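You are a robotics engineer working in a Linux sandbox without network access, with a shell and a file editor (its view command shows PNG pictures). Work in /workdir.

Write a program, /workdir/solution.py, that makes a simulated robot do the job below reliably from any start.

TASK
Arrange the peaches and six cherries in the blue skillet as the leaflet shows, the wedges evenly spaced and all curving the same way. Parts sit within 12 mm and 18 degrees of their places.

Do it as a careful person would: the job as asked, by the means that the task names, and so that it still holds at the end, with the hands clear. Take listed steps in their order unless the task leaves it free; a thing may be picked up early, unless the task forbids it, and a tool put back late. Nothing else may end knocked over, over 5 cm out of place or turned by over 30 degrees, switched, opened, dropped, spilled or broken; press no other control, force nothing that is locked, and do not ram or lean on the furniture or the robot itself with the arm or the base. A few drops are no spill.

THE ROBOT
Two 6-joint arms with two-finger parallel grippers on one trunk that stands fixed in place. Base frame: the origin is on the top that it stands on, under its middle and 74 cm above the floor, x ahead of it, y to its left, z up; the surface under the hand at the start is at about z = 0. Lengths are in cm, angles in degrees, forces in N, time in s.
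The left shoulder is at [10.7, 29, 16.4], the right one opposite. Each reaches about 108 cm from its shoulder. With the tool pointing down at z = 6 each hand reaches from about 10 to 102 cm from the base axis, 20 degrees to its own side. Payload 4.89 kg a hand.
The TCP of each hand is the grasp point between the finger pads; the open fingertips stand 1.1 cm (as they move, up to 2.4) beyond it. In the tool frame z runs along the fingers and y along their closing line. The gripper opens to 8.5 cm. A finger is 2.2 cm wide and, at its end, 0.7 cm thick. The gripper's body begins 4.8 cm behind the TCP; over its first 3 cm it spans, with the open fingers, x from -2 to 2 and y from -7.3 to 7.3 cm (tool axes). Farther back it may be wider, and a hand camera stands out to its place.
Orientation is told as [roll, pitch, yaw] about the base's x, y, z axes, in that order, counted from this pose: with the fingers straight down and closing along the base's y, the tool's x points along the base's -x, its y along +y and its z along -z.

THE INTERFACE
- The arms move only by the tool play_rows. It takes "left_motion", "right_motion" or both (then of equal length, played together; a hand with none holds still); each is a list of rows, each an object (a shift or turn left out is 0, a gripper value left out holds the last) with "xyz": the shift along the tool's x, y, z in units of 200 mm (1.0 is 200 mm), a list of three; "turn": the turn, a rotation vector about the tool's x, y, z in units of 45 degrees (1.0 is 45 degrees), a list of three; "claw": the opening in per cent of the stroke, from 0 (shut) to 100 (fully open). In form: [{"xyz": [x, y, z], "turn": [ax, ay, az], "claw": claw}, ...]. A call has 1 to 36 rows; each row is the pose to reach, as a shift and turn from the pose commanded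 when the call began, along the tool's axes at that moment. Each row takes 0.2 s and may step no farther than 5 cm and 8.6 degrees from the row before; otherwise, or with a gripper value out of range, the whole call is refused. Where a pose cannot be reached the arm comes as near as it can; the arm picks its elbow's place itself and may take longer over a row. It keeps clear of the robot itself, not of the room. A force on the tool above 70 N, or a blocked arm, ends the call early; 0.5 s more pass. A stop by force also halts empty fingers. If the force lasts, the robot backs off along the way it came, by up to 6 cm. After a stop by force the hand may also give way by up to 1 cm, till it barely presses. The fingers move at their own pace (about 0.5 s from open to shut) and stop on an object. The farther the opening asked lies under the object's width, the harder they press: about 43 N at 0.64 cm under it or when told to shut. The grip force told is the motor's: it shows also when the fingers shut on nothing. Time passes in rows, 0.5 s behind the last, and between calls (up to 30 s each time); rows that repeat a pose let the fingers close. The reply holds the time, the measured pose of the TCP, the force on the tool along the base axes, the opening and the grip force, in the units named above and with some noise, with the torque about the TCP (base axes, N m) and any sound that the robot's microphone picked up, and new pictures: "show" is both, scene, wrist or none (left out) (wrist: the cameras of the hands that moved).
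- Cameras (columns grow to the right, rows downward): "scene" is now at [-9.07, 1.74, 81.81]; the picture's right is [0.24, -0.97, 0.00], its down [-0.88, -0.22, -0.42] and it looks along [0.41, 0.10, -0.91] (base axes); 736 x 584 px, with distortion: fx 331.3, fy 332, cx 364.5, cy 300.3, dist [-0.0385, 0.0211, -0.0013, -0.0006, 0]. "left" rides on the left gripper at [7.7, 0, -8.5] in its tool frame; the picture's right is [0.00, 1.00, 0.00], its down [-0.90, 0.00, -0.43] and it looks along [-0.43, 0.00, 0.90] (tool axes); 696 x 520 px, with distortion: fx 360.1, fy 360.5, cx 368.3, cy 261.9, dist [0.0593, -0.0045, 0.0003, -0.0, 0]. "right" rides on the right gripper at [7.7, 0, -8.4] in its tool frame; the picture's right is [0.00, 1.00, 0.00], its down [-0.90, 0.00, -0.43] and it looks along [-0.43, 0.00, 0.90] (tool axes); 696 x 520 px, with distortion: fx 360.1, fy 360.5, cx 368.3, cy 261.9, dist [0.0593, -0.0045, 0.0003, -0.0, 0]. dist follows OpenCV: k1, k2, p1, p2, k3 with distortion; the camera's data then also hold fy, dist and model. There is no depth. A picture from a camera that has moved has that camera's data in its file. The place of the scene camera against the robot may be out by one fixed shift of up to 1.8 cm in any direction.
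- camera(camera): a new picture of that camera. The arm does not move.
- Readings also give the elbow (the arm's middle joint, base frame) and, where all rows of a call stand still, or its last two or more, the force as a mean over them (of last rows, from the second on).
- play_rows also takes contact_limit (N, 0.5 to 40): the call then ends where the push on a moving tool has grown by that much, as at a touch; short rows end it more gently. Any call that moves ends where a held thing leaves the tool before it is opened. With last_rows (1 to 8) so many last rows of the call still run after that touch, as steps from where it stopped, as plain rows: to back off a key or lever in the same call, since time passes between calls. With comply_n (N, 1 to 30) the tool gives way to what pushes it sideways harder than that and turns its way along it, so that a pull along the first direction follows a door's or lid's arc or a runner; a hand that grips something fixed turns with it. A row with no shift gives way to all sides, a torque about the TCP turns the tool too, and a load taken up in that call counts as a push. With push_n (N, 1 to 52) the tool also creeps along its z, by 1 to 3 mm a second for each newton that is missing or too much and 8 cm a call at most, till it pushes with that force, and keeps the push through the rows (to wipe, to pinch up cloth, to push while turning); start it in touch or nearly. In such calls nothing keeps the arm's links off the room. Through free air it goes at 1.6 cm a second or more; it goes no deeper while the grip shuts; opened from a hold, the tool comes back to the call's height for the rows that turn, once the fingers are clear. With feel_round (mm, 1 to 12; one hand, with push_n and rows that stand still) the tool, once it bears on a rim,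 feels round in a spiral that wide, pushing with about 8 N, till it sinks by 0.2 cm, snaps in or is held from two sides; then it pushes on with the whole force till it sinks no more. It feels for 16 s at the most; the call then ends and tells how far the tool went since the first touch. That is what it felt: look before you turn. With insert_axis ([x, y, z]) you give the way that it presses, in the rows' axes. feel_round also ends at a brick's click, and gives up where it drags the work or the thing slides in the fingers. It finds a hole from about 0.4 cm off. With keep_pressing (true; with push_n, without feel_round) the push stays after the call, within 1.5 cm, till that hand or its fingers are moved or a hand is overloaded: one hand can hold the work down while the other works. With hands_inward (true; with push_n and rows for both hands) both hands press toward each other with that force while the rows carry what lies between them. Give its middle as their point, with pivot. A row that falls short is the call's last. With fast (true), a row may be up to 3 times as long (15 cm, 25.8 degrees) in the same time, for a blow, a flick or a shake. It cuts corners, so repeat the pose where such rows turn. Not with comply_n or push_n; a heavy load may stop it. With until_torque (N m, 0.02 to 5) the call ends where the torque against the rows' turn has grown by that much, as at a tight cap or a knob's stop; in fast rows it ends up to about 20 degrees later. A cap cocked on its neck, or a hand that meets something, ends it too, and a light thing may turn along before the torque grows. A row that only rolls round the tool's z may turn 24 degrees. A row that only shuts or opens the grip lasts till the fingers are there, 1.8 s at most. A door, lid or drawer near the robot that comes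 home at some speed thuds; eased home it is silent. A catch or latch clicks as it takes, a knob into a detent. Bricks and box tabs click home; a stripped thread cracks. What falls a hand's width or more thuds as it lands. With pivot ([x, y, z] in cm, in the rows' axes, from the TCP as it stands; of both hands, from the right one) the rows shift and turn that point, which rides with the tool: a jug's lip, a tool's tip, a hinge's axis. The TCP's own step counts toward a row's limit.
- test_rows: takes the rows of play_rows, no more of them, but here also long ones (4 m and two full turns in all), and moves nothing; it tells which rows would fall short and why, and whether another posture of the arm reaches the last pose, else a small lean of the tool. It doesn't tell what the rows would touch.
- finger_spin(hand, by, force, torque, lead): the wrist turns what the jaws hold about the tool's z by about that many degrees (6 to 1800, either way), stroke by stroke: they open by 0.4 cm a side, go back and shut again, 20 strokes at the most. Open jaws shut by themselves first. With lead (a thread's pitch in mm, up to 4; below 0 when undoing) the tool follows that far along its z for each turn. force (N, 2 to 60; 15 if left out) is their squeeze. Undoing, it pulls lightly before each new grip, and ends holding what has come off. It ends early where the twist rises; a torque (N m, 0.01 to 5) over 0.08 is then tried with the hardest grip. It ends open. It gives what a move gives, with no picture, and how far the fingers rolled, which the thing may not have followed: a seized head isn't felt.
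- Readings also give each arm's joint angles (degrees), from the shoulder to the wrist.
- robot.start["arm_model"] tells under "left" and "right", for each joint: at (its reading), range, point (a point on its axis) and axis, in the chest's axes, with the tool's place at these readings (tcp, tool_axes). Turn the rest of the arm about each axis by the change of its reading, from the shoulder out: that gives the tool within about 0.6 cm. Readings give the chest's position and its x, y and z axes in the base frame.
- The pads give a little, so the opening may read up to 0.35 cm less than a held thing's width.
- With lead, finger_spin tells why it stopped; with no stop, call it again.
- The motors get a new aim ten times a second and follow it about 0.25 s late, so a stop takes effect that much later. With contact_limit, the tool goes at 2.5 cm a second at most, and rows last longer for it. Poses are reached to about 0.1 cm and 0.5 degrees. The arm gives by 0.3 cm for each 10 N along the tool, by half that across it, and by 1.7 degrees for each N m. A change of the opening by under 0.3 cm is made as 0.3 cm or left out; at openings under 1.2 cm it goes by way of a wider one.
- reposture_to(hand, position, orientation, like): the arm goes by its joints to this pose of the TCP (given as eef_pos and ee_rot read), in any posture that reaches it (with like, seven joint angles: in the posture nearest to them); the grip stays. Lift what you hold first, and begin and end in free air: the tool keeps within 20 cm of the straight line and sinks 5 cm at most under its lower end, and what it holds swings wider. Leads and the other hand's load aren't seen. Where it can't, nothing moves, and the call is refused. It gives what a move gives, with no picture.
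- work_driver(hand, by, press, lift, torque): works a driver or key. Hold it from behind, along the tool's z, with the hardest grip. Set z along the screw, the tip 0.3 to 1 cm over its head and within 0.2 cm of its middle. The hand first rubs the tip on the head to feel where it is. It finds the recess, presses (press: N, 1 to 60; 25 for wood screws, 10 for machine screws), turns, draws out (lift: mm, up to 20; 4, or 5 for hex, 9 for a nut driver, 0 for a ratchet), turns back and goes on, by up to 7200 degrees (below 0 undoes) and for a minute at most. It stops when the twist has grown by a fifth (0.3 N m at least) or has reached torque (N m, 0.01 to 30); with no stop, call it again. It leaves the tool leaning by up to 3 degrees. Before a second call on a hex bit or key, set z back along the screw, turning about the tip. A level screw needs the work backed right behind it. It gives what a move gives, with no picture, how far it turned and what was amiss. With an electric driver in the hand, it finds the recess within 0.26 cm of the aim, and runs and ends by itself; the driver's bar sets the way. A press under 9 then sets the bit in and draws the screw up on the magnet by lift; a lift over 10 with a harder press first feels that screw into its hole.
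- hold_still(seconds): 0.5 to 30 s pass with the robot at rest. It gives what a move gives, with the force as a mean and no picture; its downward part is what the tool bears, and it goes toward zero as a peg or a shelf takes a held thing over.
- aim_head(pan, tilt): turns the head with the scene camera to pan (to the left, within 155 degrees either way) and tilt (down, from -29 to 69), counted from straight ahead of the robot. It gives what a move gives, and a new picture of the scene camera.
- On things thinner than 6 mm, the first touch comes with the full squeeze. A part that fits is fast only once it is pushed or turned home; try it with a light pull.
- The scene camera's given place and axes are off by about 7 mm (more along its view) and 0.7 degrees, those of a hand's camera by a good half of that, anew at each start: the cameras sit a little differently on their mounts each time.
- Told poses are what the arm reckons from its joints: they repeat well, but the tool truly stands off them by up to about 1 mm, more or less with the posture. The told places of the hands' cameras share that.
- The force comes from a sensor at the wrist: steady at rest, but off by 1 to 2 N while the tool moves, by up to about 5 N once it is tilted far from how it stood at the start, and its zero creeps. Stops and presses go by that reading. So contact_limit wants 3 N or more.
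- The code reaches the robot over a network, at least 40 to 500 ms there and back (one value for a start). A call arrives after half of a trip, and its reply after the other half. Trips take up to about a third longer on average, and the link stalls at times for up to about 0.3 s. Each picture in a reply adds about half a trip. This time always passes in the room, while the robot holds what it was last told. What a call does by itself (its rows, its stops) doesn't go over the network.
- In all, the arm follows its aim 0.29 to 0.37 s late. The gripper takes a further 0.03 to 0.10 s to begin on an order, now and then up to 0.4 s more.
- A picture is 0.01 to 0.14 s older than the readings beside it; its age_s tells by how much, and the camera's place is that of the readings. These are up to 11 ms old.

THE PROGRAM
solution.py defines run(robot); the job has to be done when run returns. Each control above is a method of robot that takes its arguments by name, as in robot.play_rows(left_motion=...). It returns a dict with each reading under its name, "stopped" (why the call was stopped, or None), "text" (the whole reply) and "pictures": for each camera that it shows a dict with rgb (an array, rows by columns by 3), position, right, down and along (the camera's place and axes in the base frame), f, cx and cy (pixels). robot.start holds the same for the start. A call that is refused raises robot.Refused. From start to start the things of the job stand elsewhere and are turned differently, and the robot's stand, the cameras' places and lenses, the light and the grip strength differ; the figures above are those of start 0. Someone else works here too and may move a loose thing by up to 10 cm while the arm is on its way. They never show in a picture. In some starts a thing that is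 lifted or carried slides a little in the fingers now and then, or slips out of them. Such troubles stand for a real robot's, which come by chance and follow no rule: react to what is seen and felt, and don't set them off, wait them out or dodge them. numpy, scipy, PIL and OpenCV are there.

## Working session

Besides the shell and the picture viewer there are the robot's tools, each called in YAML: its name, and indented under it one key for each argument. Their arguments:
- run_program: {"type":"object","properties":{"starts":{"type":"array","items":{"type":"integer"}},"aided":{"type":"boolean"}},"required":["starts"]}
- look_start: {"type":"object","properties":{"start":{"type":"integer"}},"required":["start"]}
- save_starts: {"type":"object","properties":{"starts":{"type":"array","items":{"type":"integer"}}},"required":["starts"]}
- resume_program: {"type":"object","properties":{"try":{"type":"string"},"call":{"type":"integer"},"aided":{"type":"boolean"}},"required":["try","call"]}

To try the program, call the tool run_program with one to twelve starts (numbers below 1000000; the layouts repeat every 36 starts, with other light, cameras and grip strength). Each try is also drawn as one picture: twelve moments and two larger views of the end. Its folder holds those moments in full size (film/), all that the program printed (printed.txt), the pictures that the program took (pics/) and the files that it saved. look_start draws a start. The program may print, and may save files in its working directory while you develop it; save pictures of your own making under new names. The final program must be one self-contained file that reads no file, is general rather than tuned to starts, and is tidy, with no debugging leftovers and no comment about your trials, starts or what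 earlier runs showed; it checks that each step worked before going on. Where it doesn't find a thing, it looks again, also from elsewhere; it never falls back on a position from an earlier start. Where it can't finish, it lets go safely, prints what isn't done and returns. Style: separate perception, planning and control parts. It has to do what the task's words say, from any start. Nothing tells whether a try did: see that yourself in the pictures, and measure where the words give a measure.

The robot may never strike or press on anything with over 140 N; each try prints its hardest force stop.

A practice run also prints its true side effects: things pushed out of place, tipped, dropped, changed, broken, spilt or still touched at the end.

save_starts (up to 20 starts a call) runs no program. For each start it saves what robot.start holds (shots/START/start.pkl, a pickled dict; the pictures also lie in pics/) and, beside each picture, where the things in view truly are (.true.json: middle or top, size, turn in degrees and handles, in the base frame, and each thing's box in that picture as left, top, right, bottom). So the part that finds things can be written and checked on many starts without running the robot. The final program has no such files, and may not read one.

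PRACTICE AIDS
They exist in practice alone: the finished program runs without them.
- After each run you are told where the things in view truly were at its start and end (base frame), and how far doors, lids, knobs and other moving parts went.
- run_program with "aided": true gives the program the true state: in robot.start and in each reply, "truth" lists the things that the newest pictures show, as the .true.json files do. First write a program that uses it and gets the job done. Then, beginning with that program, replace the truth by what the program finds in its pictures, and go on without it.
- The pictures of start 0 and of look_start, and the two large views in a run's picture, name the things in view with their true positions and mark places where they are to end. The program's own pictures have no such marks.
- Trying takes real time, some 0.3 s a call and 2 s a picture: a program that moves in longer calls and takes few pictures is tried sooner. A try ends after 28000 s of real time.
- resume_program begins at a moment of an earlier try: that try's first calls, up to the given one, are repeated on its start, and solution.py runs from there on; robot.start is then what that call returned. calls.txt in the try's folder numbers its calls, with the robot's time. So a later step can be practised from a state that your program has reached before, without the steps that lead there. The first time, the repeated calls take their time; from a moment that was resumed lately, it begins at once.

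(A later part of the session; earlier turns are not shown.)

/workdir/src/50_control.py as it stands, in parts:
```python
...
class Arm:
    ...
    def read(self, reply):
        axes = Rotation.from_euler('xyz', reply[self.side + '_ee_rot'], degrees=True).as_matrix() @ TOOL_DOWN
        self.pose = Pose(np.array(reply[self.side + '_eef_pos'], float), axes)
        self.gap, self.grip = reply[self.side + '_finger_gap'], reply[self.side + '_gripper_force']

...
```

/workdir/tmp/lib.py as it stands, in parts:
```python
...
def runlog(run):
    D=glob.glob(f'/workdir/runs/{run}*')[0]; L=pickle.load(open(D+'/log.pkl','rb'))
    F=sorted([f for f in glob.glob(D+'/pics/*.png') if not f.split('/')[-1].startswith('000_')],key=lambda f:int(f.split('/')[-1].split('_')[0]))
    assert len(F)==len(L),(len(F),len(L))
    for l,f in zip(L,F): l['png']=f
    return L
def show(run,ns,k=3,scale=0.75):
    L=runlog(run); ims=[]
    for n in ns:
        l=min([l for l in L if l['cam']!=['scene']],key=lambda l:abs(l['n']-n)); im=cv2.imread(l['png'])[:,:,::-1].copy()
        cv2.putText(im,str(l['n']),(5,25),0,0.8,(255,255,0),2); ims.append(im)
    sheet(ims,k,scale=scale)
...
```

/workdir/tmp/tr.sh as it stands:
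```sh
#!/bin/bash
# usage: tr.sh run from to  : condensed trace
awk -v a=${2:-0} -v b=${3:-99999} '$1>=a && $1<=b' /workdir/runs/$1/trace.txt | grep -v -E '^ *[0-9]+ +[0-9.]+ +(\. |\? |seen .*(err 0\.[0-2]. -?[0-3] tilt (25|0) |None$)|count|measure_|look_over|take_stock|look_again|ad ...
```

run_program:
  starts: [19,33,21]
  aided: true

```text
start 19: the program ran to its end; ended at 478 s after 409 calls; force stops 0; side effects: pw wedge broken; picture: runs/047_start19/film.png
truly, at the start (base frame, cm): peach wedge middle [26.9, 53.6, 1.1], turned -20.0 degrees; peach wedge middle [25.0, 48.4, 1.1], turned -16.0 degrees; peach wedge middle [23.1, 43.3, 1.1], turned -26.0 degrees; peach wedge middle [21.2, 38.1, 1.1], turned -17.0 degrees; peach wedge middle [19.3, 33.0, 1.1], turned -19.0 degrees; peach wedge middle [35.5, 50.4, 1.1], turned -26.0 degrees; peach wedge middle [33.6, 45.2, 1.1], turned -15.0 degrees; peach wedge middle [31.7, 40.1, 1.1], turned -23.0 degrees; peach wedge middle [29.8, 34.9, 1.1], turned -23.0 degrees; peach wedge middle [27.9, 29.8, 1.1], turned -15.0 degrees; peach half middle [18.3, -14.7, 1.7], turned -95.0 degrees; candied cherry middle [15.3, -20.6, 1.3], turned -95.0 degrees; candied cherry middle [14.9, -25.0, 1.3], turned -45.0 degrees; candied cherry middle [14.5, -29.4, 1.3], turned 5.0 degrees; candied cherry middle [20.1, -21.1, 1.3], turned 55.0 degrees; candied cherry middle [19.7, -25.5, 1.3], turned 105.0 degrees
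truly, at the end (base frame, cm): peach wedge middle [27.0, 53.6, 1.1], turned -20.0 degrees; peach wedge middle [25.0, 48.4, 1.1], turned -16.0 degrees; peach wedge middle [23.1, 43.3, 1.1], turned -26.0 degrees; peach wedge middle [21.2, 38.1, 1.1], turned -17.0 degrees; peach wedge middle [19.3, 32.9, 1.1], turned -19.0 degrees; peach wedge middle [40.3, 1.6, 1.5], turned -42.0 degrees; peach wedge middle [40.6, 10.2, 1.5], turned 22.0 degrees; peach wedge middle [31.6, 40.4, 1.1], turned -18.0 degrees; peach wedge middle [29.8, 34.9, 1.1], turned -23.0 degrees; peach wedge middle [27.9, 29.7, 1.1], turned -15.0 degrees; peach half middle [34.9, 7.2, 2.1], turned -103.0 degrees; candied cherry middle [15.3, -20.6, 1.3], turned -95.0 degrees; candied cherry middle [14.9, -25.0, 1.3], turned -45.0 degrees; candied cherry middle [14.5, -29.4, 1.3], turned 5.0 degrees; candied cherry middle [20.1, -21.1, 1.3], turned 55.0 degrees; candied cherry middle [19.7, -25.5, 1.3], turned 105.0 degrees
Trouble: the peach wedge slipped out of the jaws.
Trouble: the peach wedge does not lie as it should.
Trouble: the peach wedge does not lie as it should.
Trouble: the peach wedge does not lie as it should.
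Trouble: the jaws did not get the peach wedge.
Trouble: the jaws did not get the peach wedge.
Trouble: the peach wedge does not lie as it should.
Trouble: the peach wedge does not lie as it should.
Trouble: the jaws did not get the peach wedge.
Not done: 9 of 10 places for a peach wedge are not filled; 6 of 6 places for a cherry are not filled.
skillet [34.76  7.05] -42.0 real 599 cpu 40 drops 0

start 33: the program ran to its end; ended at 1591 s after 1410 calls; force stops 0; side effects: none; picture: runs/047_start33/film.png
truly, at the start (base frame, cm): peach wedge middle [21.0, 36.8, 1.1], turned 21.0 degrees; peach wedge middle [23.0, 31.7, 1.1], turned 25.0 degrees; peach wedge middle [24.9, 26.5, 1.1], turned 15.0 degrees; peach wedge middle [26.8, 21.4, 1.1], turned 24.0 degrees; peach wedge middle [28.8, 16.2, 1.1], turned 22.0 degrees; peach wedge middle [29.6, 40.1, 1.1], turned 15.0 degrees; peach wedge middle [31.6, 34.9, 1.1], turned 26.0 degrees; peach wedge middle [33.5, 29.8, 1.1], turned 18.0 degrees; peach wedge middle [35.4, 24.6, 1.1], turned 18.0 degrees; peach wedge middle [37.4, 19.5, 1.1], turned 26.0 degrees; peach half middle [26.2, -31.7, 1.7], turned -63.0 degrees; candied cherry middle [26.9, -38.3, 1.3], turned -63.0 degrees; candied cherry middle [28.8, -42.3, 1.3], turned -13.0 degrees; candied cherry middle [30.8, -46.2, 1.3], turned 37.0 degrees; candied cherry middle [31.2, -36.2, 1.3], turned 87.0 degrees; candied cherry middle [33.1, -40.1, 1.3], turned 137.0 degrees
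truly, at the end (base frame, cm): peach wedge middle [28.3, -0.4, 1.5], turned 102.0 degrees; peach wedge middle [24.0, -2.7, 1.5], turned 138.0 degrees; peach wedge middle [22.0, -7.1, 1.5], turned 174.0 degrees; peach wedge middle [33.2, -1.0, 1.5], turned 66.0 degrees; peach wedge middle [23.0, -11.8, 1.5], turned -149.0 degrees; peach wedge middle [37.5, -9.0, 1.5], turned -6.0 degrees; peach wedge middle [36.7, -4.2, 1.5], turned 30.0 degrees; peach wedge middle [26.5, -15.1, 1.5], turned -114.0 degrees; peach wedge middle [31.3, -15.8, 1.5], turned -77.0 degrees; peach wedge middle [35.5, -13.4, 1.5], turned -41.0 degrees; peach half middle [29.9, -7.9, 2.1], turned -35.0 degrees; candied cherry middle [28.7, -18.0, 1.7], turned 39.0 degrees; candied cherry middle [19.9, -10.1, 1.7], turned 23.0 degrees; candied cherry middle [29.8, -7.8, 3.1], turned 152.0 degrees; candied cherry middle [39.3, -12.1, 1.7], turned 34.0 degrees; candied cherry middle [24.6, 0.9, 1.7], turned -101.0 degrees
The fruit lies as the leaflet shows.
skillet [29.78 -8.04] -41.9 real 2236 cpu 127 drops 0

start 21: the program ran to its end; ended at 1644 s after 1921 calls; force stops 0; side effects: none; picture: runs/047_start21/film.png
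truly, at the start (base frame, cm): peach wedge middle [22.0, 36.6, 1.1], turned 11.0 degrees; peach wedge middle [22.6, 31.1, 1.1], turned 1.0 degrees; peach wedge middle [23.2, 25.6, 1.1], turned 10.0 degrees; peach wedge middle [23.9, 20.2, 1.1], turned 8.0 degrees; peach wedge middle [30.5, 43.1, 1.1], turned 1.0 degrees; peach wedge middle [31.1, 37.6, 1.1], turned 12.0 degrees; peach wedge middle [31.8, 32.2, 1.1], turned 4.0 degrees; peach wedge middle [32.4, 26.7, 1.1], turned 4.0 degrees; peach wedge middle [33.0, 21.2, 1.1], turned 12.0 degrees; peach half middle [23.7, -24.5, 1.7], turned -58.0 degrees; candied cherry middle [24.9, -31.0, 1.3], turned -58.0 degrees; candied cherry middle [27.2, -34.8, 1.3], turned -8.0 degrees; candied cherry middle [29.5, -38.5, 1.3], turned 42.0 degrees; candied cherry middle [29.0, -28.5, 1.3], turned 92.0 degrees; candied cherry middle [31.3, -32.2, 1.3], turned 142.0 degrees; candied cherry middle [33.6, -36.0, 1.3], turned -168.0 degrees
truly, at the end (base frame, cm): peach wedge middle [24.2, 2.4, 1.5], turned -42.0 degrees; peach wedge middle [28.4, 4.6, 1.5], turned 102.0 degrees; peach wedge middle [33.1, 4.1, 1.5], turned 67.0 degrees; peach wedge middle [22.4, -2.0, 1.5], turned 174.0 degrees; peach wedge middle [36.8, 0.7, 1.5], turned 30.0 degrees; peach wedge middle [35.4, -8.2, 1.5], turned -42.0 degrees; peach wedge middle [26.6, -10.0, 1.5], turned -114.0 degrees; peach wedge middle [31.5, -10.6, 1.5], turned -78.0 degrees; peach wedge middle [37.6, -3.9, 1.5], turned -6.0 degrees; peach wedge middle [23.3, -7.0, 1.5], turned -151.0 degrees; peach half middle [30.0, -2.9, 2.1], turned -47.0 degrees; candied cherry middle [28.9, -13.4, 1.7], turned 8.0 degrees; candied cherry middle [19.8, -5.2, 1.7], turned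 2.0 degrees; candied cherry middle [30.1, -2.8, 3.2], turned 122.0 degrees; candied cherry middle [39.3, -7.2, 1.7], turned 39.0 degrees; candied cherry middle [24.5, 5.8, 1.7], turned -134.0 degrees
Trouble: the peach wedge slipped out of the jaws.
Trouble: the left hand finds no place to look from.
Trouble: the left hand finds no place to look from.
Trouble: the left hand finds no place to look from.
Trouble: the peach wedge slipped out of the jaws.
Trouble: the peach wedge slipped out of the jaws.
Trouble: the jaws did not get the peach wedge.
The fruit lies as the leaflet shows.
skillet [29.96 -2.86] -42.0 real 2470 cpu 135 drops 0
```

```bash
cd /workdir && tmp/tr.sh 047_start19 100 409 | head -90
```

```text
102  -> wedge[35.54 50.47 0.5 ]/-25 err 0.08 1 tilt 25 z 1.1
109  deliver left Hold(spin=0, tilt=26, toward=90, cost=0.0) 1 0
117  -> wedge[40.29 1.61 0.9 ]/-42 err 0.01 -0 tilt 25 z 1.5
122  -> wedge[33.68 45.28 0.5 ]/-15 err 0.11 0 tilt 25 z 1.1
129  deliver left Hold(spin=0, tilt=26, toward=90, cost=0.0) 1 1
132  TROUBLE the peach wedge slipped out of the jaws
150  seen wedge[32.77 39.41 0.5 ]/-54 err 1.33 -33 tilt 25 z 1.1
150  seen wedge[34.99 37.41 0.5 ]/-1 err 0.40 -2 tilt 42 z 1.8
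157  -> wedge[35.79 37.09 0.5 ]/-6 err 1.26 -7 tilt 42 z 1.8
164  deliver left Hold(spin=0, tilt=26, toward=90, cost=0.0) 1 1
172  -> wedge[41.48 6.6 0.9 ]/2 err 0.43 -7 tilt 65 z 2.1
177  -> wedge[42.04 6.61 0.9 ]/-0 err 0.96 -9 tilt 65 z 2.1
184  deliver left Hold(spin=0, tilt=26, toward=90, cost=0.0) 1 1
192  TROUBLE the peach wedge does not lie as it should
202  seen wedge[41.33 6.4 0.9 ]/7 roll -115 pitch 0 err 0.17 2 tilt 94 z 2.0
213  work_on left wedge[41.33 6.4 0.9 ]/7 roll -115 pitch 0 scoop[[40.95 9.52 3.64] tilt 30 gap 5.0 len 1.5 -> wedge[40.88 10.07 0.9 ]/-173]
216  -> wedge[41.33 6.4 0.9 ]/8 roll -115 pitch 0 err 0.17 3 tilt 94 z 2.0
220  look_at left [40.88 10.07 0.9 ]
229  seen wedge[40.79 9.58 0.9 ]/-157 err 0.22 180 tilt 154 z 1.5
236  TROUBLE the peach wedge does not lie as it should
246  seen wedge[40.84 9.62 0.9 ]/-157 err 0.18 -180 tilt 154 z 1.5
261  TROUBLE the peach wedge does not lie as it should
271  seen wedge[40.86 9.65 0.9 ]/-156 err 0.16 -179 tilt 154 z 1.5
286  -> wedge[40.84 9.71 0.9 ]/-155 err 0.10 -178 tilt 154 z 1.5
293  TROUBLE the jaws did not get the peach wedge
303  seen wedge[40.9 9.76 0.9 ]/-153 err 0.11 -177 tilt 154 z 1.5
318  -> wedge[40.82 9.79 0.9 ]/-153 err 0.02 -177 tilt 154 z 1.5
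325  TROUBLE the jaws did not get the peach wedge
335  seen wedge[40.78 9.9 0.9 ]/-153 err 0.13 -178 tilt 154 z 1.5
348  TROUBLE the peach wedge does not lie as it should
358  seen wedge[40.83 9.98 0.9 ]/-151 err 0.13 -176 tilt 154 z 1.5
373  TROUBLE the peach wedge does not lie as it should
383  seen wedge[40.81 10.01 0.9 ]/-149 err 0.11 -174 tilt 154 z 1.5
398  -> wedge[40.56 9.96 0.9 ]/-156 err 0.15 179 tilt 154 z 1.5
405  TROUBLE the jaws did not get the peach wedge
405  finish
```

```bash
cd /workdir && awk '$1>=122 && $1<=150' runs/047_start19/trace.txt | grep -v seen | cut -c1-200
```

```text
 122  147.5       -> wedge[33.68 45.28  0.5 ]/-15 err 0.11 0 tilt 25 z 1.1
 122  147.5      take [wedge[33.68 45.28  0.5 ]/-15 s0 t26 c0.0]
 123  151.7       . l 8 [33.99 46.53  3.94] gap 2.96 grip 0.1 F [-0.3  0.2 -0.6]  
 124  154.0       . l 11 [34.   46.55  3.48] gap 2.96 grip 0.1 F [ 0.   0.2 -0.1] stopped in row 7 (left hand): the force on the tool changed by as much as was asked; the c 
 125  155.0       . l 1 [34.   46.56  3.58] gap 2.96 grip 0.1 F [-0.3 -0.4 -1. ]  
 126  156.1       . l 1 [34.01 46.57  3.47] gap 2.28 grip 0.1 F [-0.7 -0.3 -0.8]  
 127  157.3       . l 2 [34.   46.57  3.36] gap 1.88 grip 0.0 F [-0.3 -0.3 -0.6]  
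 128  158.5       . l 1 [33.99 46.58  3.39] gap 1.48 grip 11.0 F [-0.6 -0.3 -1. ]  
 129  160.3       . l 5 [33.99 46.58 11.02] gap 1.48 grip 10.8 F [-0.4  0.  -1.9]  
 129  160.3     deliver left Hold(spin=0, tilt=26, toward=90, cost=0.0) 1 1
 132  162.7      . l 13 [36.95 32.88 10.91] gap 1.28 grip 0.1 F [-0.2  0.7 -0.9] stopped in row 6 (left hand): the held thing left the tool; the commanded pose is now the  
 132  162.7      TROUBLE the peach wedge slipped out of the jaws
 132  162.7     TROUBLE the peach wedge slipped out of the jaws
 132  162.7    TROUBLE the peach wedge slipped out of the jaws
 132  162.7   take_stock
 133  163.7    . l 1 [36.95 32.88 11.  ] gap 1.28 grip 0.1 F [-0.4  0.4 -1.2]  
 133  163.7    look_over left
 133  163.7     measure_skillet left
 136  167.2      . l 11 [31.02 10.35 25.97] gap 1.28 grip 0.1 F [ 0.2  0.1 -0.5]  
 137  168.6      . l 1 [31.05 10.37 25.97] gap 8.48 grip 0.2 F [ 0.3  0.2 -0.8]  
 141  171.1      . l 4 [38.46  3.55 25.93] gap 8.48 grip 0.1 F [ 0.3  0.  -0.9]  
 142  171.1        count {'peach half': 1, 'peach wedge': 9, 'cherry': 6}
 142  171.1     measure_tray left 0
 145  176.4      . l 10 [25.6  37.   25.95] gap 8.48 grip 0.1 F [ 0.3  0.  -0.2]  
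 149  178.9      . l 4 [29.04 46.46 25.98] gap 8.48 grip 0.1 F [ 0.2 -0.1 -0.1]  
 150  178.9        count {'peach wedge': 11, 'peach half': 1, 'cherry': 6}
 150  178.9   advance 1 <9> <16>
 150  178.9    bring left 1 <9> <10>
```

```bash
cd /workdir && python3 - <<'E'
exec(open('/workdir/tmp/lib.py').read())
show('047_start19',[146,150,157,172,229,236],k=3,scale=0.9)
for l in runlog('047_start19'):
    if l['n'] in (150,157,172,177,192,229,236,286):
        print(l['n'],[(t['centre'],t['yaw'],t['tilt']) for t in l['truth'] if 'wedge' in t['name'] and (t['centre'][0]>30.5 and t['centre'][1]<41 and t['centre'][1]>3)])
E
awk '$1>=157 && $1<=193' runs/047_start19/trace.txt | grep -v seen | cut -c1-150;  awk '$1>=286 && $1<=293' runs/047_start19/trace.txt | grep -v seen | cut -c1-150
```

```text
150 [([34.6, 37.5, 1.8], 1.0, 42), ([31.7, 40.2, 1.1], -21.0, 25)]
157 [([34.6, 37.5, 1.8], 1.0, 42), ([31.7, 40.2, 1.1], -21.0, 25)]
172 [([41.1, 6.4, 2.1], 9.0, 65), ([31.6, 40.4, 1.1], -18.0, 25)]
177 [([41.1, 6.4, 2.1], 9.0, 65), ([31.6, 40.4, 1.1], -18.0, 25)]
192 [([41.5, 6.4, 2.0], 5.0, 94), ([31.6, 40.4, 1.1], -18.0, 25)]
229 [([40.8, 9.8, 1.5], 23.0, 154), ([31.6, 40.4, 1.1], -18.0, 25)]
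236 [([40.8, 9.8, 1.5], 23.0, 154), ([31.6, 40.4, 1.1], -18.0, 25)]
286 [([40.8, 9.8, 1.5], 23.0, 154), ([31.6, 40.4, 1.1], -18.0, 25)]
 157  185.5       -> wedge[35.79 37.09  0.5 ]/-6 err 1.26 -7 tilt 42 z 1.8
 157  185.5      take [wedge[35.79 37.09  0.5 ]/-6 s0 t26 c2.5]
 158  189.9       . l 8 [35.92 38.45  3.97] gap 2.96 grip 0.1 F [ 0.1 -0.3 -0.9]  
 159  191.6       . l 11 [35.93 38.41  3.68] gap 3.00 grip 0.1 F [-0.1 -0.1 -1. ] stopped in row 5 (left hand): the force on the tool changed by as mu
 160  192.6       . l 1 [35.93 38.41  3.89] gap 3.00 grip 0.0 F [-0.2  0.1 -1.6]  
 161  194.2       . l 1 [35.92 38.45  3.87] gap 2.40 grip 2.5 F [-1.5  0.9  1.4]  
 162  196.2       . l 2 [35.94 38.53  3.87] gap 2.12 grip 7.2 F [-2.5  1.2  8.7]  
 163  198.0       . l 1 [35.97 38.54  3.9 ] gap 1.59 grip 11.6 F [-3.1  1.1  7.8]  
 164  199.8       . l 5 [35.93 38.42 11.04] gap 1.59 grip 11.7 F [-0.1  0.  -1.6]  
 164  199.8     deliver left Hold(spin=0, tilt=26, toward=90, cost=0.0) 1 1
 167  203.4      . l 10 [42.6   7.57 11.11] gap 1.56 grip 11.0 F [ 0.   0.6 -1.3]  
 168  203.4      put [wedge[42.53  6.23  0.9 ]/-6 s0 t26 c0.0]
 169  207.6       . l 8 [42.66  7.58  4.11] gap 1.56 grip 10.7 F [ 0.2 -0.1  1.1]  
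 170  208.8       . l 1 [42.63  7.59  4.06] gap 2.44 grip 0.1 F [ 0.1 -0.2 -0.9]  
 171  210.7       . l 5 [42.58  7.62 11.17] gap 2.44 grip 0.0 F [-0.3 -0.1 -1.5]  
 171  210.7      look_again left wedge[42.53  6.23  0.9 ]/-6
 172  210.7       -> wedge[41.48  6.6   0.9 ]/2 err 0.43 -7 tilt 65 z 2.1
 172  210.7   advance 1 <9> <16>
 172  210.7    bring left 1 <9> (wedge[41.48  6.6   0.9 ]/2)
 174  210.7     fetch left wedge[41.48  6.6   0.9 ]/2 [wedge[41.48  6.6   0.9 ]/2 s0 t26 c0.0]
 176  213.4      . l 2 [41.42  7.93 11.14] gap 3.04 grip 0.1 F [ 0.3 -0.6 -1.4]  
 176  213.4      look_again left wedge[41.48  6.6   0.9 ]/2
 177  213.4       -> wedge[42.04  6.61  0.9 ]/-0 err 0.96 -9 tilt 65 z 2.1
 177  213.4      take [wedge[42.04  6.61  0.9 ]/-0 s0 t26 c0.0]
 178  217.6       . l 8 [42.04  7.92  4.47] gap 3.04 grip 0.0 F [-0.5  0.  -1. ]  
 179  220.1       . l 11 [42.01  7.95  3.88] gap 3.04 grip 0.0 F [-0.5 -0.2 -0.4] stopped in row 9 (left hand): the force on the tool changed by as mu
 180  221.1       . l 1 [42.    7.93  4.  ] gap 3.04 grip 0.1 F [-0.1 -0.1 -0.9]  
 181  222.8       . l 1 [42.01  7.93  3.91] gap 2.32 grip 0.0 F [ 0.1 -0.4 -0.9]  
 182  224.0       . l 2 [42.02  7.93  3.79] gap 1.93 grip 0.1 F [-0.5 -0.1 -1.7]  
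 183  225.0       . l 1 [42.03  7.93  3.8 ] gap 1.44 grip 5.0 F [-0.2 -0.3 -1.2]  
 184  226.8       . l 5 [42.01  7.93 11.01] gap 1.44 grip 5.0 F [-0.4  0.2 -1.8]  
 184  226.8     deliver left Hold(spin=0, tilt=26, toward=90, cost=0.0) 1 1
 187  228.5      . l 2 [42.6   7.48 10.93] gap 1.44 grip 5.9 F [-1.   0.  -1.2]  
 188  228.5      put [wedge[42.53  6.23  0.9 ]/-6 s0 t26 c0.0]
 189  232.8       . l 8 [42.67  7.52  3.87] gap 1.44 grip 4.9 F [-0.2 -0.1 -0.9]  
 190  234.1       . l 1 [42.67  7.53  3.87] gap 2.36 grip 0.0 F [ 0.   0.1 -0.6]  
 191  235.9       . l 5 [42.62  7.55 10.99] gap 2.36 grip 0.0 F [-0.1 -0.2 -1.1]  
 191  235.9      look_again left wedge[42.53  6.23  0.9 ]/-6
 192  235.9       TROUBLE the peach wedge does not lie as it should
 192  235.9      TROUBLE the peach wedge does not lie as it should
 192  235.9     TROUBLE the peach wedge does not lie as it should
 192  235.9    TROUBLE the peach wedge does not lie as it should
 192  235.9   take_stock
 193  237.3    . l 1 [42.63  7.54 10.97] gap 2.36 grip 0.1 F [ 0.  -0.3 -1.5]  
 193  237.3    look_over left
 193  237.3     measure_skillet left
 286  331.2       -> wedge[40.84  9.71  0.9 ]/-155 err 0.10 -178 tilt 154 z 1.5
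 286  331.2      take [wedge[40.84  9.71  0.9 ]/-155 s180 t26 c0.0]
 287  336.1       . l 8 [41.38  8.48  4.36] gap 3.04 grip 0.1 F [0.  1.1 1.1]  
 288  338.6       . l 12 [41.41  8.47  3.87] gap 3.04 grip 0.0 F [0.5 0.7 1.4] stopped in row 8 (left hand): the force on the tool changed by as much 
 289  339.6       . l 1 [41.32  8.57  3.99] gap 3.04 grip 0.0 F [0.3 0.6 0.5]  
 290  340.6       . l 1 [41.42  8.46  3.87] gap 2.32 grip 0.1 F [0.8 0.9 0.4]  
 291  342.0       . l 2 [41.39  8.48  3.78] gap 1.93 grip 0.1 F [0.3 1.1 0.7]  
 292  343.2       . l 1 [41.4   8.48  3.81] gap 1.28 grip 1.4 F [0.3 1.4 1.6]  
 293  344.3       . l 1 [41.39  8.51  4.28] gap 2.96 grip 0.0 F [0.  0.3 0.3]  
 293  344.3       TROUBLE the jaws did not get the peach wedge
 293  344.3      TROUBLE the jaws did not get the peach wedge
 293  344.3     TROUBLE the jaws did not get the peach wedge
 293  344.3    TROUBLE the jaws did not get the peach wedge
 293  344.3   take_stock
```

View /workdir/tmp/a.png

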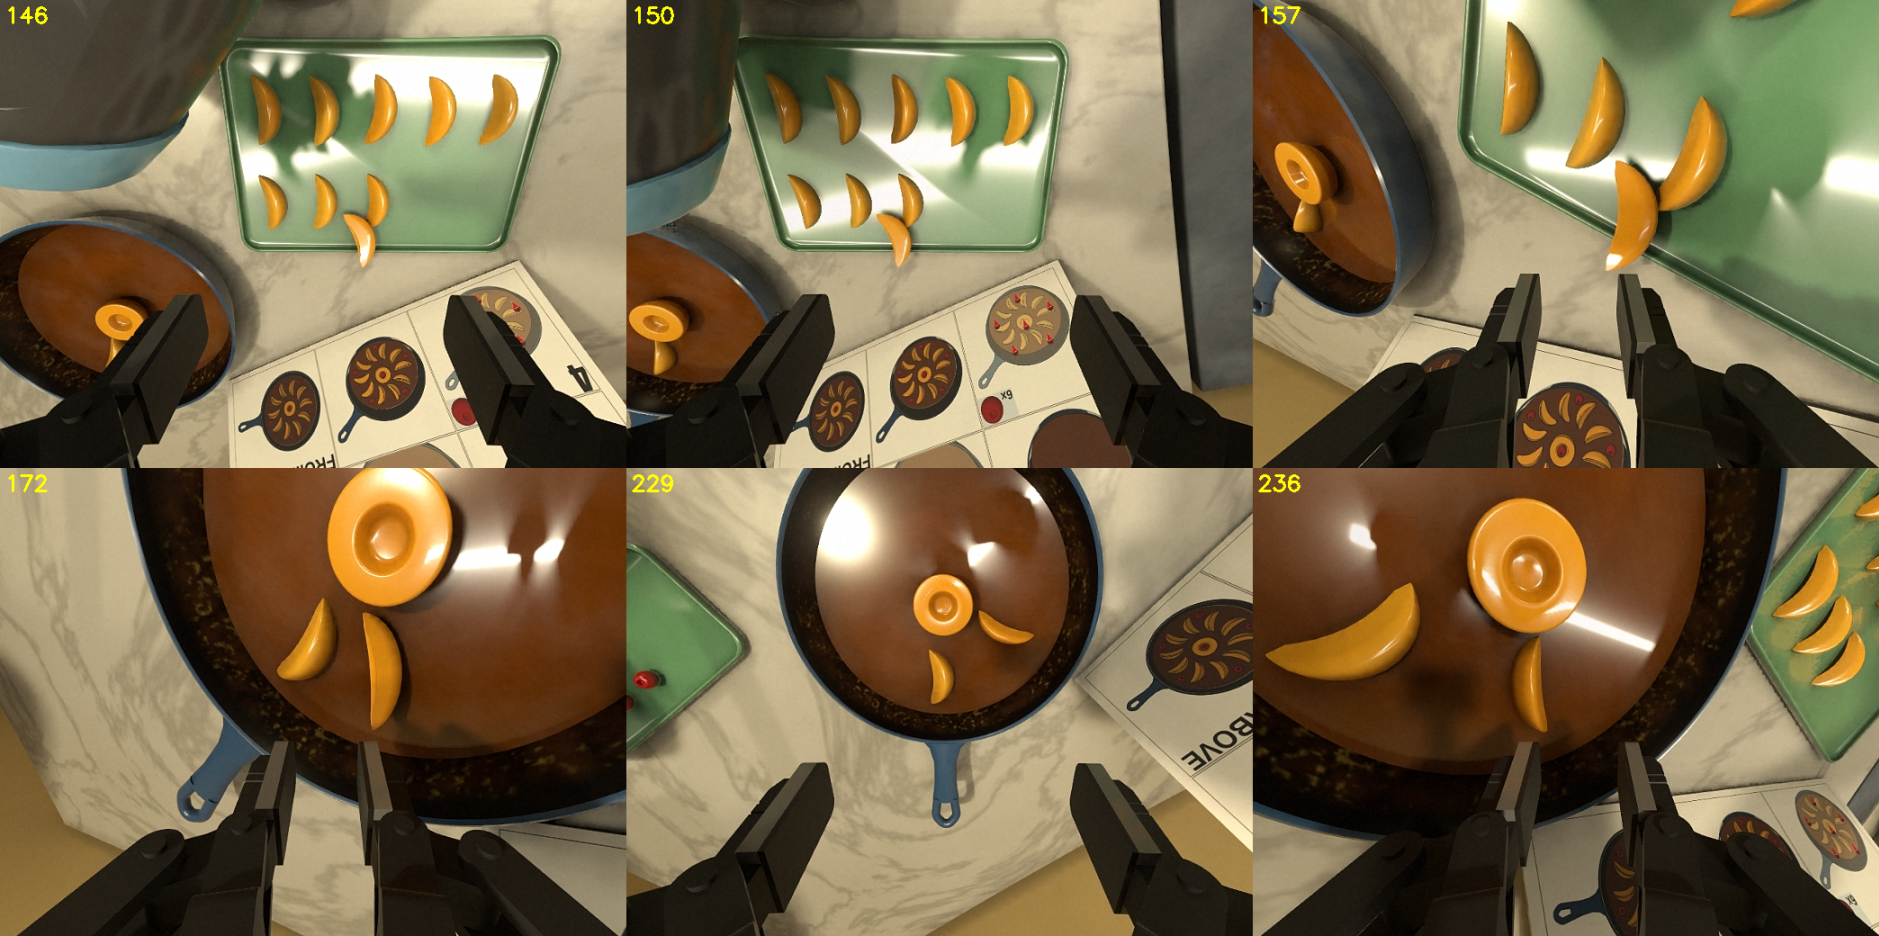

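```bash
cd /workdir && tmp/tr.sh 047_start21 60 1700 | grep -v -E 'deliver|look_at|-> (wedge|herry).* err 0\.[01]. -?[0-2] tilt (25|0|155)' | cut -c1-150 | head -90
```

```text
65  -> half[ 23.75 -24.48 0.5 ]/0 err 0.05 0 tilt 0 z 1.7
77  -> half[29.94 -2.89 0.9 ]/59 err 0.06 0 tilt 0 z 2.1
86  seen wedge[23.9 20.51 0.5 ]/8 err 0.31 -0 tilt 25 z 1.1
113  shift left <<run_path>.Planner object at 0x7f5bf9f85450> wedge[32.5 26.74 0.5 ]/4
114  work_on left wedge[32.5 26.74 0.5 ]/4 swivel[[32.08 26.85 0.93] tilt 18 gap 2.7 len 0.0 -> wedge[32.5 26.74 0.5 ]/-16]
153  shift left <<run_path>.Planner object at 0x7f5bfa1a26d0> wedge[31.76 32.18 0.5 ]/5
154  work_on left wedge[31.76 32.18 0.5 ]/5 swivel[[31.34 32.27 0.93] tilt 18 gap 2.7 len 0.0 -> wedge[31.76 32.18 0.5 ]/-15]
157  -> wedge[31.76 32.24 0.5 ]/7 err 0.06 3 tilt 25 z 1.1
193  shift left <<run_path>.Planner object at 0x7f5bfa1a2f50> wedge[31.11 37.63 0.5 ]/12
194  work_on left wedge[31.11 37.63 0.5 ]/12 swivel[[30.68 37.67 0.93] tilt 18 gap 2.7 len 0.0 -> wedge[31.11 37.63 0.5 ]/-8]
233  shift left <<run_path>.Planner object at 0x7f5bfa1a38d0> wedge[33.13 21.22 0.5 ]/13
234  work_on left wedge[33.13 21.22 0.5 ]/13 swivel[[32.7 21.32 1.2 ] tilt 18 gap 2.4 len 0.0 -> wedge[33.13 21.22 0.5 ]/-7]
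237  -> wedge[32.92 21.29 0.5 ]/15 err 0.12 3 tilt 25 z 1.1
266  TROUBLE the peach wedge slipped out of the jaws
291  -> wedge[22.46 -5.26 0.9 ]/-146 err 0.21 -1 tilt 25 z 1.5
308  shift left <<run_path>.Planner object at 0x7f5bf9f90dd0> wedge[23.91 20.17 0.5 ]/8
309  work_on left wedge[23.91 20.17 0.5 ]/8 swivel[[23.49 20.33 1.2 ] tilt 18 gap 2.4 len 0.1 -> wedge[23.91 20.17 0.5 ]/-32]
349  shift left <<run_path>.Planner object at 0x7f5bf9f93650> wedge[23.29 25.62 0.5 ]/11
350  work_on left wedge[23.29 25.62 0.5 ]/11 swivel[[22.86 25.68 0.93] tilt 18 gap 2.7 len 0.0 -> wedge[23.29 25.62 0.5 ]/-14]
369  shift left <<run_path>.Planner object at 0x7f5bf9f93650> wedge[23.18 25.75 0.5 ]/-14
370  work_on left wedge[23.18 25.75 0.5 ]/-14 swivel[[22.82 25.99 0.93] tilt 18 gap 2.7 len 0.0 -> wedge[23.18 25.75 0.5 ]/-44]
411  shift left <<run_path>.Planner object at 0x7f5bfa1a28d0> wedge[22.58 31.13 0.5 ]/2
412  work_on left wedge[22.58 31.13 0.5 ]/2 swivel[[22.18 31.33 1.2 ] tilt 18 gap 2.4 len 0.1 -> wedge[22.58 31.13 0.5 ]/-28]
432  shift left <<run_path>.Planner object at 0x7f5bf9f90250> wedge[22.38 31.31 0.5 ]/-25
433  work_on left wedge[22.38 31.31 0.5 ]/-25 swivel[[22.12 31.67 1.2 ] tilt 18 gap 2.4 len 0.1 -> wedge[22.38 31.31 0.5 ]/-65]
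454  shift left <<run_path>.Planner object at 0x7f5bf9f90250> wedge[22.21 31.61 0.5 ]/-63
454  work_on left wedge[22.21 31.61 0.5 ]/-63 None
454  shift left <<run_path>.Planner object at 0x7f5bf9f90250> wedge[21.33 42.12 0.5 ]/5
455  work_on left wedge[21.33 42.12 0.5 ]/5 push[[18.73 39.51 1.08] tilt 35 gap 0.0 len 3.0 -> wedge[23.02 43.71 0.5 ]/-18]
527  TROUBLE the left hand finds no place to look from
548  shift left <<run_path>.Planner object at 0x7f5bfa028b50> wedge[22.26 31.52 0.5 ]/-63
548  work_on left wedge[22.26 31.52 0.5 ]/-63 None
548  shift left <<run_path>.Planner object at 0x7f5bfa028b50> wedge[21.78 43.05 0.5 ]/4
549  work_on left wedge[21.78 43.05 0.5 ]/4 push[[20.04 45.17 1.24] tilt 35 gap 0.0 len 4.0 -> wedge[25.17 40.92 0.5 ]/6]
612  TROUBLE the left hand finds no place to look from
664  survey
664  find_dishes
695  seen wedge[37.8 -3.67 0.9 ]/-7 err 0.31 -1 tilt 25 z 1.5
703  seen wedge[26.79 -9.59 0.9 ]/-113 err 0.45 1 tilt 25 z 1.5
703  seen wedge[ 31.51 -10.24 0.9 ]/-76 err 0.36 2 tilt 25 z 1.5
710  shift left <<run_path>.Planner object at 0x7f5bfa1a3cd0> wedge[22.37 31.51 0.5 ]/-65
710  work_on left wedge[22.37 31.51 0.5 ]/-65 None
710  shift left <<run_path>.Planner object at 0x7f5bfa1a3cd0> wedge[22.68 40.96 0.5 ]/-4
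720  work_on left wedge[22.68 40.96 0.5 ]/-4 push[[21.36 39.06 0.97] tilt 18 gap 0.0 len 4.0 -> wedge[25.13 43.99 0.5 ]/-16]
748  shift left <<run_path>.Planner object at 0x7f5bfa029350> wedge[22.37 31.51 0.5 ]/-65
748  work_on left wedge[22.37 31.51 0.5 ]/-65 None
748  shift left <<run_path>.Planner object at 0x7f5bfa029350> wedge[23.01 41.49 0.5 ]/-4
749  work_on left wedge[23.01 41.49 0.5 ]/-4 swivel[[22.63 41.71 1.2 ] tilt 18 gap 2.4 len 0.1 -> wedge[23.01 41.49 0.5 ]/-29]
780  shift left <<run_path>.Planner object at 0x7f5bfa028bd0> wedge[22.37 31.51 0.5 ]/-65
780  work_on left wedge[22.37 31.51 0.5 ]/-65 None
780  shift left <<run_path>.Planner object at 0x7f5bfa028bd0> wedge[22.69 41.6 0.5 ]/-27
781  work_on left wedge[22.69 41.6 0.5 ]/-27 push[[19.83 40.86 1.37] tilt 35 gap 0.0 len 2.0 -> wedge[24.35 42.13 0.5 ]/-40]
810  shift left <<run_path>.Planner object at 0x7f5bfa0286d0> wedge[22.37 31.51 0.5 ]/-65
810  work_on left wedge[22.37 31.51 0.5 ]/-65 None
810  shift left <<run_path>.Planner object at 0x7f5bfa0286d0> wedge[23.26 42.28 0.5 ]/-27
825  work_on left wedge[23.26 42.28 0.5 ]/-27 push[[19.33 43.27 1.38] tilt 35 gap 0.0 len 2.0 -> wedge[25.2 42.11 0.5 ]/-32]
828  -> wedge[23.2 42.31 0.5 ]/-27 err 0.22 2 tilt 25 z 1.1
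888  TROUBLE the left hand finds no place to look from
940  survey
940  find_dishes
979  seen wedge[ 31.59 -10.28 0.9 ]/-78 err 0.33 -0 tilt 25 z 1.5
979  seen wedge[26.77 -9.68 0.9 ]/-113 err 0.36 1 tilt 25 z 1.5
988  shift left <<run_path>.Planner object at 0x7f5bf9ecded0> wedge[22.37 31.5 0.5 ]/-65
988  work_on left wedge[22.37 31.5 0.5 ]/-65 None
988  shift left <<run_path>.Planner object at 0x7f5bf9ecded0> wedge[24.79 41.79 0.5 ]/-27
991  work_on left wedge[24.79 41.79 0.5 ]/-27 swivel[[24.53 42.14 1.2 ] tilt 18 gap 2.4 len 0.0 -> wedge[24.79 41.79 0.5 ]/-47]
1041  TROUBLE the peach wedge slipped out of the jaws
1051  seen wedge[22.72 0.73 0.9 ]/-4 err 0.12 179 tilt 155 z 1.5
1066  -> wedge[22.78 0.66 0.9 ]/-4 err 0.18 179 tilt 155 z 1.5
1073  TROUBLE the peach wedge slipped out of the jaws
1083  seen wedge[22.21 -2.64 0.9 ]/179 err 0.12 6 tilt 25 z 1.5
1083  seen wedge[22.37 -0.12 0.9 ]/-2 err 0.15 -175 tilt 155 z 1.5
1098  -> wedge[22.43 -0.24 0.9 ]/-1 err 0.08 -174 tilt 155 z 1.5
1113  -> wedge[24.09 2.55 0.9 ]/137 err 0.18 179 tilt 155 z 1.5
1135  shift left <<run_path>.Planner object at 0x7f5bf7b521d0> wedge[21.95 36.56 0.5 ]/11
1136  work_on left wedge[21.95 36.56 0.5 ]/11 swivel[[21.52 36.62 0.93] tilt 18 gap 2.7 len 0.0 -> wedge[21.95 36.56 0.5 ]/-9]
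1162  shift left <<run_path>.Planner object at 0x7f5bf7b53e50> wedge[21.77 36.6 0.5 ]/-8
1174  work_on left wedge[21.77 36.6 0.5 ]/-8 push[[20.31 34.8 1. ] tilt 18 gap 0.0 len 4.0 -> wedge[24.43 39.45 0.5 ]/-20]
1200  shift left <<run_path>.Planner object at 0x7f5bf7b52550> wedge[23.74 39.43 0.5 ]/-4
1201  work_on left wedge[23.74 39.43 0.5 ]/-4 swivel[[23.37 39.67 1.2 ] tilt 18 gap 2.4 len 0.1 -> wedge[23.74 39.43 0.5 ]/-44]
1229  shift left <<run_path>.Planner object at 0x7f5bf7b50050> wedge[23.44 39.74 0.5 ]/-39
1247  work_on left wedge[23.44 39.74 0.5 ]/-39 push[[21.79 38.03 0.99] tilt 18 gap 0.0 len 1.0 -> wedge[23.67 40.63 0.5 ]/-45]
1277  shift left <<run_path>.Planner object at 0x7f5bf7b529d0> wedge[23.62 40.37 0.5 ]/-41
1288  work_on left wedge[23.62 40.37 0.5 ]/-41 push[[20.08 42.37 1.38] tilt 35 gap 0.0 len 1.0 -> wedge[24.54 40.05 0.5 ]/-44]
1315  shift left <<run_path>.Planner object at 0x7f5bfa0288d0> wedge[24.17 40.02 0.5 ]/-38
1315  work_on left wedge[24.17 40.02 0.5 ]/-38 None
1320  shift right <<run_path>.Planner object at 0x7f5bf7b53550> wedge[24.17 40.02 0.5 ]/-38
1392  work_on right wedge[24.17 40.02 0.5 ]/-38 None
1392  make_room left wedge[24.17 40.02 0.5 ]/-38 wedge[28.28 4.62 0.9 ]/102
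1397  shift left <<run_path>.Planner object at 0x7f5bf7b50150> wedge[24.17 40.02 0.5 ]/-38
```

```bash
cd /workdir && tmp/tr.sh 047_start33 60 1700 | grep -v -E 'deliver|look_at|-> (wedge|herry).* err 0\.[01]. -?[0-2] tilt (25|0|155)' | cut -c1-150 | head -60; for r in 047_start33 047_start21; do awk '{print $3}' runs/$r/calls.txt | head -3; cut -c1-200 runs/$r/calls.txt | grep -o -E 'play_rows|test_rows|camera' | sort | uniq -c; done
```

```text
65  -> half[ 26.01 -31.76 0.5 ]/0 err 0.20 0 tilt 0 z 1.7
77  -> half[29.62 -7.94 0.9 ]/55 err 0.28 0 tilt 0 z 2.1
111  shift left <<run_path>.Planner object at 0x7f769fa03c50> wedge[35.55 24.73 0.5 ]/18
112  work_on left wedge[35.55 24.73 0.5 ]/18 swivel[[35.12 24.73 0.93] tilt 18 gap 2.7 len 0.0 -> wedge[35.55 24.73 0.5 ]/-2]
151  shift left <<run_path>.Planner object at 0x7f768a0be650> wedge[33.47 29.81 0.5 ]/19
152  work_on left wedge[33.47 29.81 0.5 ]/19 swivel[[33.04 29.81 0.93] tilt 18 gap 2.7 len 0.0 -> wedge[33.47 29.81 0.5 ]/-1]
189  -> wedge[ 26.37 -15.1 0.9 ]/-114 err 0.13 0 tilt 24 z 1.5
191  shift left <<run_path>.Planner object at 0x7f768a0be450> wedge[29.63 40.13 0.5 ]/16
192  work_on left wedge[29.63 40.13 0.5 ]/16 swivel[[29.2 40.16 0.93] tilt 18 gap 2.7 len 0.0 -> wedge[29.63 40.13 0.5 ]/-24]
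232  shift left <<run_path>.Planner object at 0x7f768a0bed50> wedge[28.92 16.25 0.5 ]/20
233  work_on left wedge[28.92 16.25 0.5 ]/20 swivel[[28.48 16.3 1.2 ] tilt 18 gap 2.4 len 0.1 -> wedge[28.92 16.25 0.5 ]/-10]
272  shift left <<run_path>.Planner object at 0x7f7689ec49d0> wedge[31.6 35.07 0.5 ]/25
273  work_on left wedge[31.6 35.07 0.5 ]/25 swivel[[31.17 35.02 0.93] tilt 18 gap 2.7 len 0.0 -> wedge[31.6 35.07 0.5 ]/-5]
312  shift left <<run_path>.Planner object at 0x7f7689ec6f50> wedge[24.94 26.54 0.5 ]/15
313  work_on left wedge[24.94 26.54 0.5 ]/15 swivel[[24.51 26.57 0.93] tilt 18 gap 2.7 len 0.0 -> wedge[24.94 26.54 0.5 ]/-10]
316  -> wedge[24.79 26.62 0.5 ]/18 err 0.17 4 tilt 25 z 1.1
332  shift left <<run_path>.Planner object at 0x7f7689ec49d0> wedge[24.72 26.73 0.5 ]/-8
333  work_on left wedge[24.72 26.73 0.5 ]/-8 swivel[[24.33 26.93 0.93] tilt 18 gap 2.7 len 0.0 -> wedge[24.72 26.73 0.5 ]/-38]
336  -> wedge[24.53 26.76 0.5 ]/-6 err 0.09 3 tilt 25 z 1.1
373  -> wedge[21.71 -6.99 0.9 ]/174 err 0.31 0 tilt 25 z 1.5
375  shift left <<run_path>.Planner object at 0x7f7689ec49d0> wedge[26.91 21.41 0.5 ]/22
376  work_on left wedge[26.91 21.41 0.5 ]/22 swivel[[26.48 21.38 0.93] tilt 18 gap 2.7 len 0.0 -> wedge[26.91 21.41 0.5 ]/-3]
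395  shift left <<run_path>.Planner object at 0x7f768a0bf1d0> wedge[26.68 21.5 0.5 ]/-5
396  work_on left wedge[26.68 21.5 0.5 ]/-5 swivel[[26.28 21.67 0.93] tilt 18 gap 2.7 len 0.0 -> wedge[26.68 21.5 0.5 ]/-25]
434  -> wedge[33.14 -0.9 0.9 ]/66 err 0.12 0 tilt 24 z 1.5
436  shift left <<run_path>.Planner object at 0x7f7689ec49d0> wedge[22.96 31.77 0.5 ]/25
437  work_on left wedge[22.96 31.77 0.5 ]/25 push[[21.21 28.83 1. ] tilt 18 gap 0.0 len 4.0 -> wedge[24.32 34.37 0.5 ]/-7]
440  -> wedge[22.74 31.8 0.5 ]/31 err 0.28 6 tilt 25 z 1.1
457  shift left <<run_path>.Planner object at 0x7f7689ec49d0> wedge[20.92 36.88 0.5 ]/21
458  work_on left wedge[20.92 36.88 0.5 ]/21 push[[22.46 39.18 1.38] tilt 35 gap 0.0 len 1.0 -> wedge[21.02 36.14 0.5 ]/12]
483  shift left <<run_path>.Planner object at 0x7f7689f5fed0> wedge[20.63 36. 0.5 ]/13
491  work_on left wedge[20.63 36. 0.5 ]/13 push[[16.86 34.97 1.35] tilt 35 gap 0.0 len 1.0 -> wedge[21.57 36.3 0.5 ]/15]
496  -> wedge[20.82 36.3 0.5 ]/13 err 0.30 -2 tilt 25 z 1.1
518  seen wedge[21.38 36. 0.5 ]/12 err 0.10 -4 tilt 25 z 1.1
520  shift left <<run_path>.Planner object at 0x7f768a0bf350> wedge[21.38 36. 0.5 ]/12
526  work_on left wedge[21.38 36. 0.5 ]/12 push[[18.89 32.87 0.91] tilt 18 gap 0.0 len 1.0 -> wedge[21.89 36.67 0.5 ]/6]
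529  -> wedge[21.38 36. 0.5 ]/12 err 0.10 -4 tilt 25 z 1.1
552  shift left <<run_path>.Planner object at 0x7f7689f5fd50> wedge[21.46 36.21 0.5 ]/13
555  work_on left wedge[21.46 36.21 0.5 ]/13 push[[18.99 33.06 0.91] tilt 18 gap 0.0 len 1.0 -> wedge[21.96 36.88 0.5 ]/6]
581  shift left <<run_path>.Planner object at 0x7f7689f5fd50> wedge[21.44 36.36 0.5 ]/13
587  work_on left wedge[21.44 36.36 0.5 ]/13 None
587  shift left <<run_path>.Planner object at 0x7f7689f5fd50> wedge[23.16 33.86 0.5 ]/20
590  work_on left wedge[23.16 33.86 0.5 ]/20 push[[26.19 35.87 1.02] tilt 18 gap 0.0 len 4.0 -> wedge[21.3 31.74 0.5 ]/-17]
608  shift left <<run_path>.Planner object at 0x7f7689f5fd50> wedge[21.15 31.91 0.5 ]/-5
609  work_on left wedge[21.15 31.91 0.5 ]/-5 swivel[[20.76 32.09 0.93] tilt 18 gap 2.7 len 0.0 -> wedge[21.15 31.91 0.5 ]/-40]
630  shift left <<run_path>.Planner object at 0x7f7689f5fd50> wedge[20.94 32.09 0.5 ]/-20
631  work_on left wedge[20.94 32.09 0.5 ]/-20 swivel[[20.64 32.42 1.2 ] tilt 18 gap 2.4 len 0.1 -> wedge[20.94 32.09 0.5 ]/-45]
650  shift left <<run_path>.Planner object at 0x7f7689f5fd50> wedge[20.85 32.38 0.5 ]/-43
651  work_on left wedge[20.85 32.38 0.5 ]/-43 swivel[[20.7 32.8 1.2] tilt 18 gap 2.4 len 0.1 -> wedge[20.85 32.38 0.5 ]/-68]
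672  shift left <<run_path>.Planner object at 0x7f7689f5fd50> wedge[20.88 32.5 0.5 ]/-65
683  work_on left wedge[20.88 32.5 0.5 ]/-65 push[[18.27 35.68 1.38] tilt 35 gap 0.0 len 1.0 -> wedge[21.63 31.85 0.5 ]/-67]
703  shift left <<run_path>.Planner object at 0x7f7689f5fd50> wedge[21.01 32.37 0.5 ]/-65
718  work_on left wedge[21.01 32.37 0.5 ]/-65 push[[18.31 35.45 1.33] tilt 35 gap 0.0 len 2.0 -> wedge[22.48 31.06 0.5 ]/-69]
721  -> wedge[21.02 32.51 0.5 ]/-63 err 0.21 2 tilt 25 z 1.1
738  shift left <<run_path>.Planner object at 0x7f7689f5fd50> wedge[22.03 31.77 0.5 ]/-64
738  work_on left wedge[22.03 31.77 0.5 ]/-64 None
738  shift left <<run_path>.Planner object at 0x7f7689f5fd50> wedge[21.63 36.68 0.5 ]/12
739  work_on left wedge[21.63 36.68 0.5 ]/12 push[[24.36 37.94 1.01] tilt 18 gap 0.0 len 2.0 -> wedge[20.46 35.68 0.5 ]/-4]
768  shift left <<run_path>.Planner object at 0x7f7689f5fd50> wedge[22.12 31.66 0.5 ]/-61
769  work_on left wedge[22.12 31.66 0.5 ]/-61 swivel[[22.16 32.12 1.28] tilt 18 gap 2.2 len 0.1 -> wedge[22.12 31.66 0.5 ]/-98]
s
s
s
    162 camera
    509 play_rows
    738 test_rows
s
s
s
    196 camera
    596 play_rows
   1126 test_rows
```

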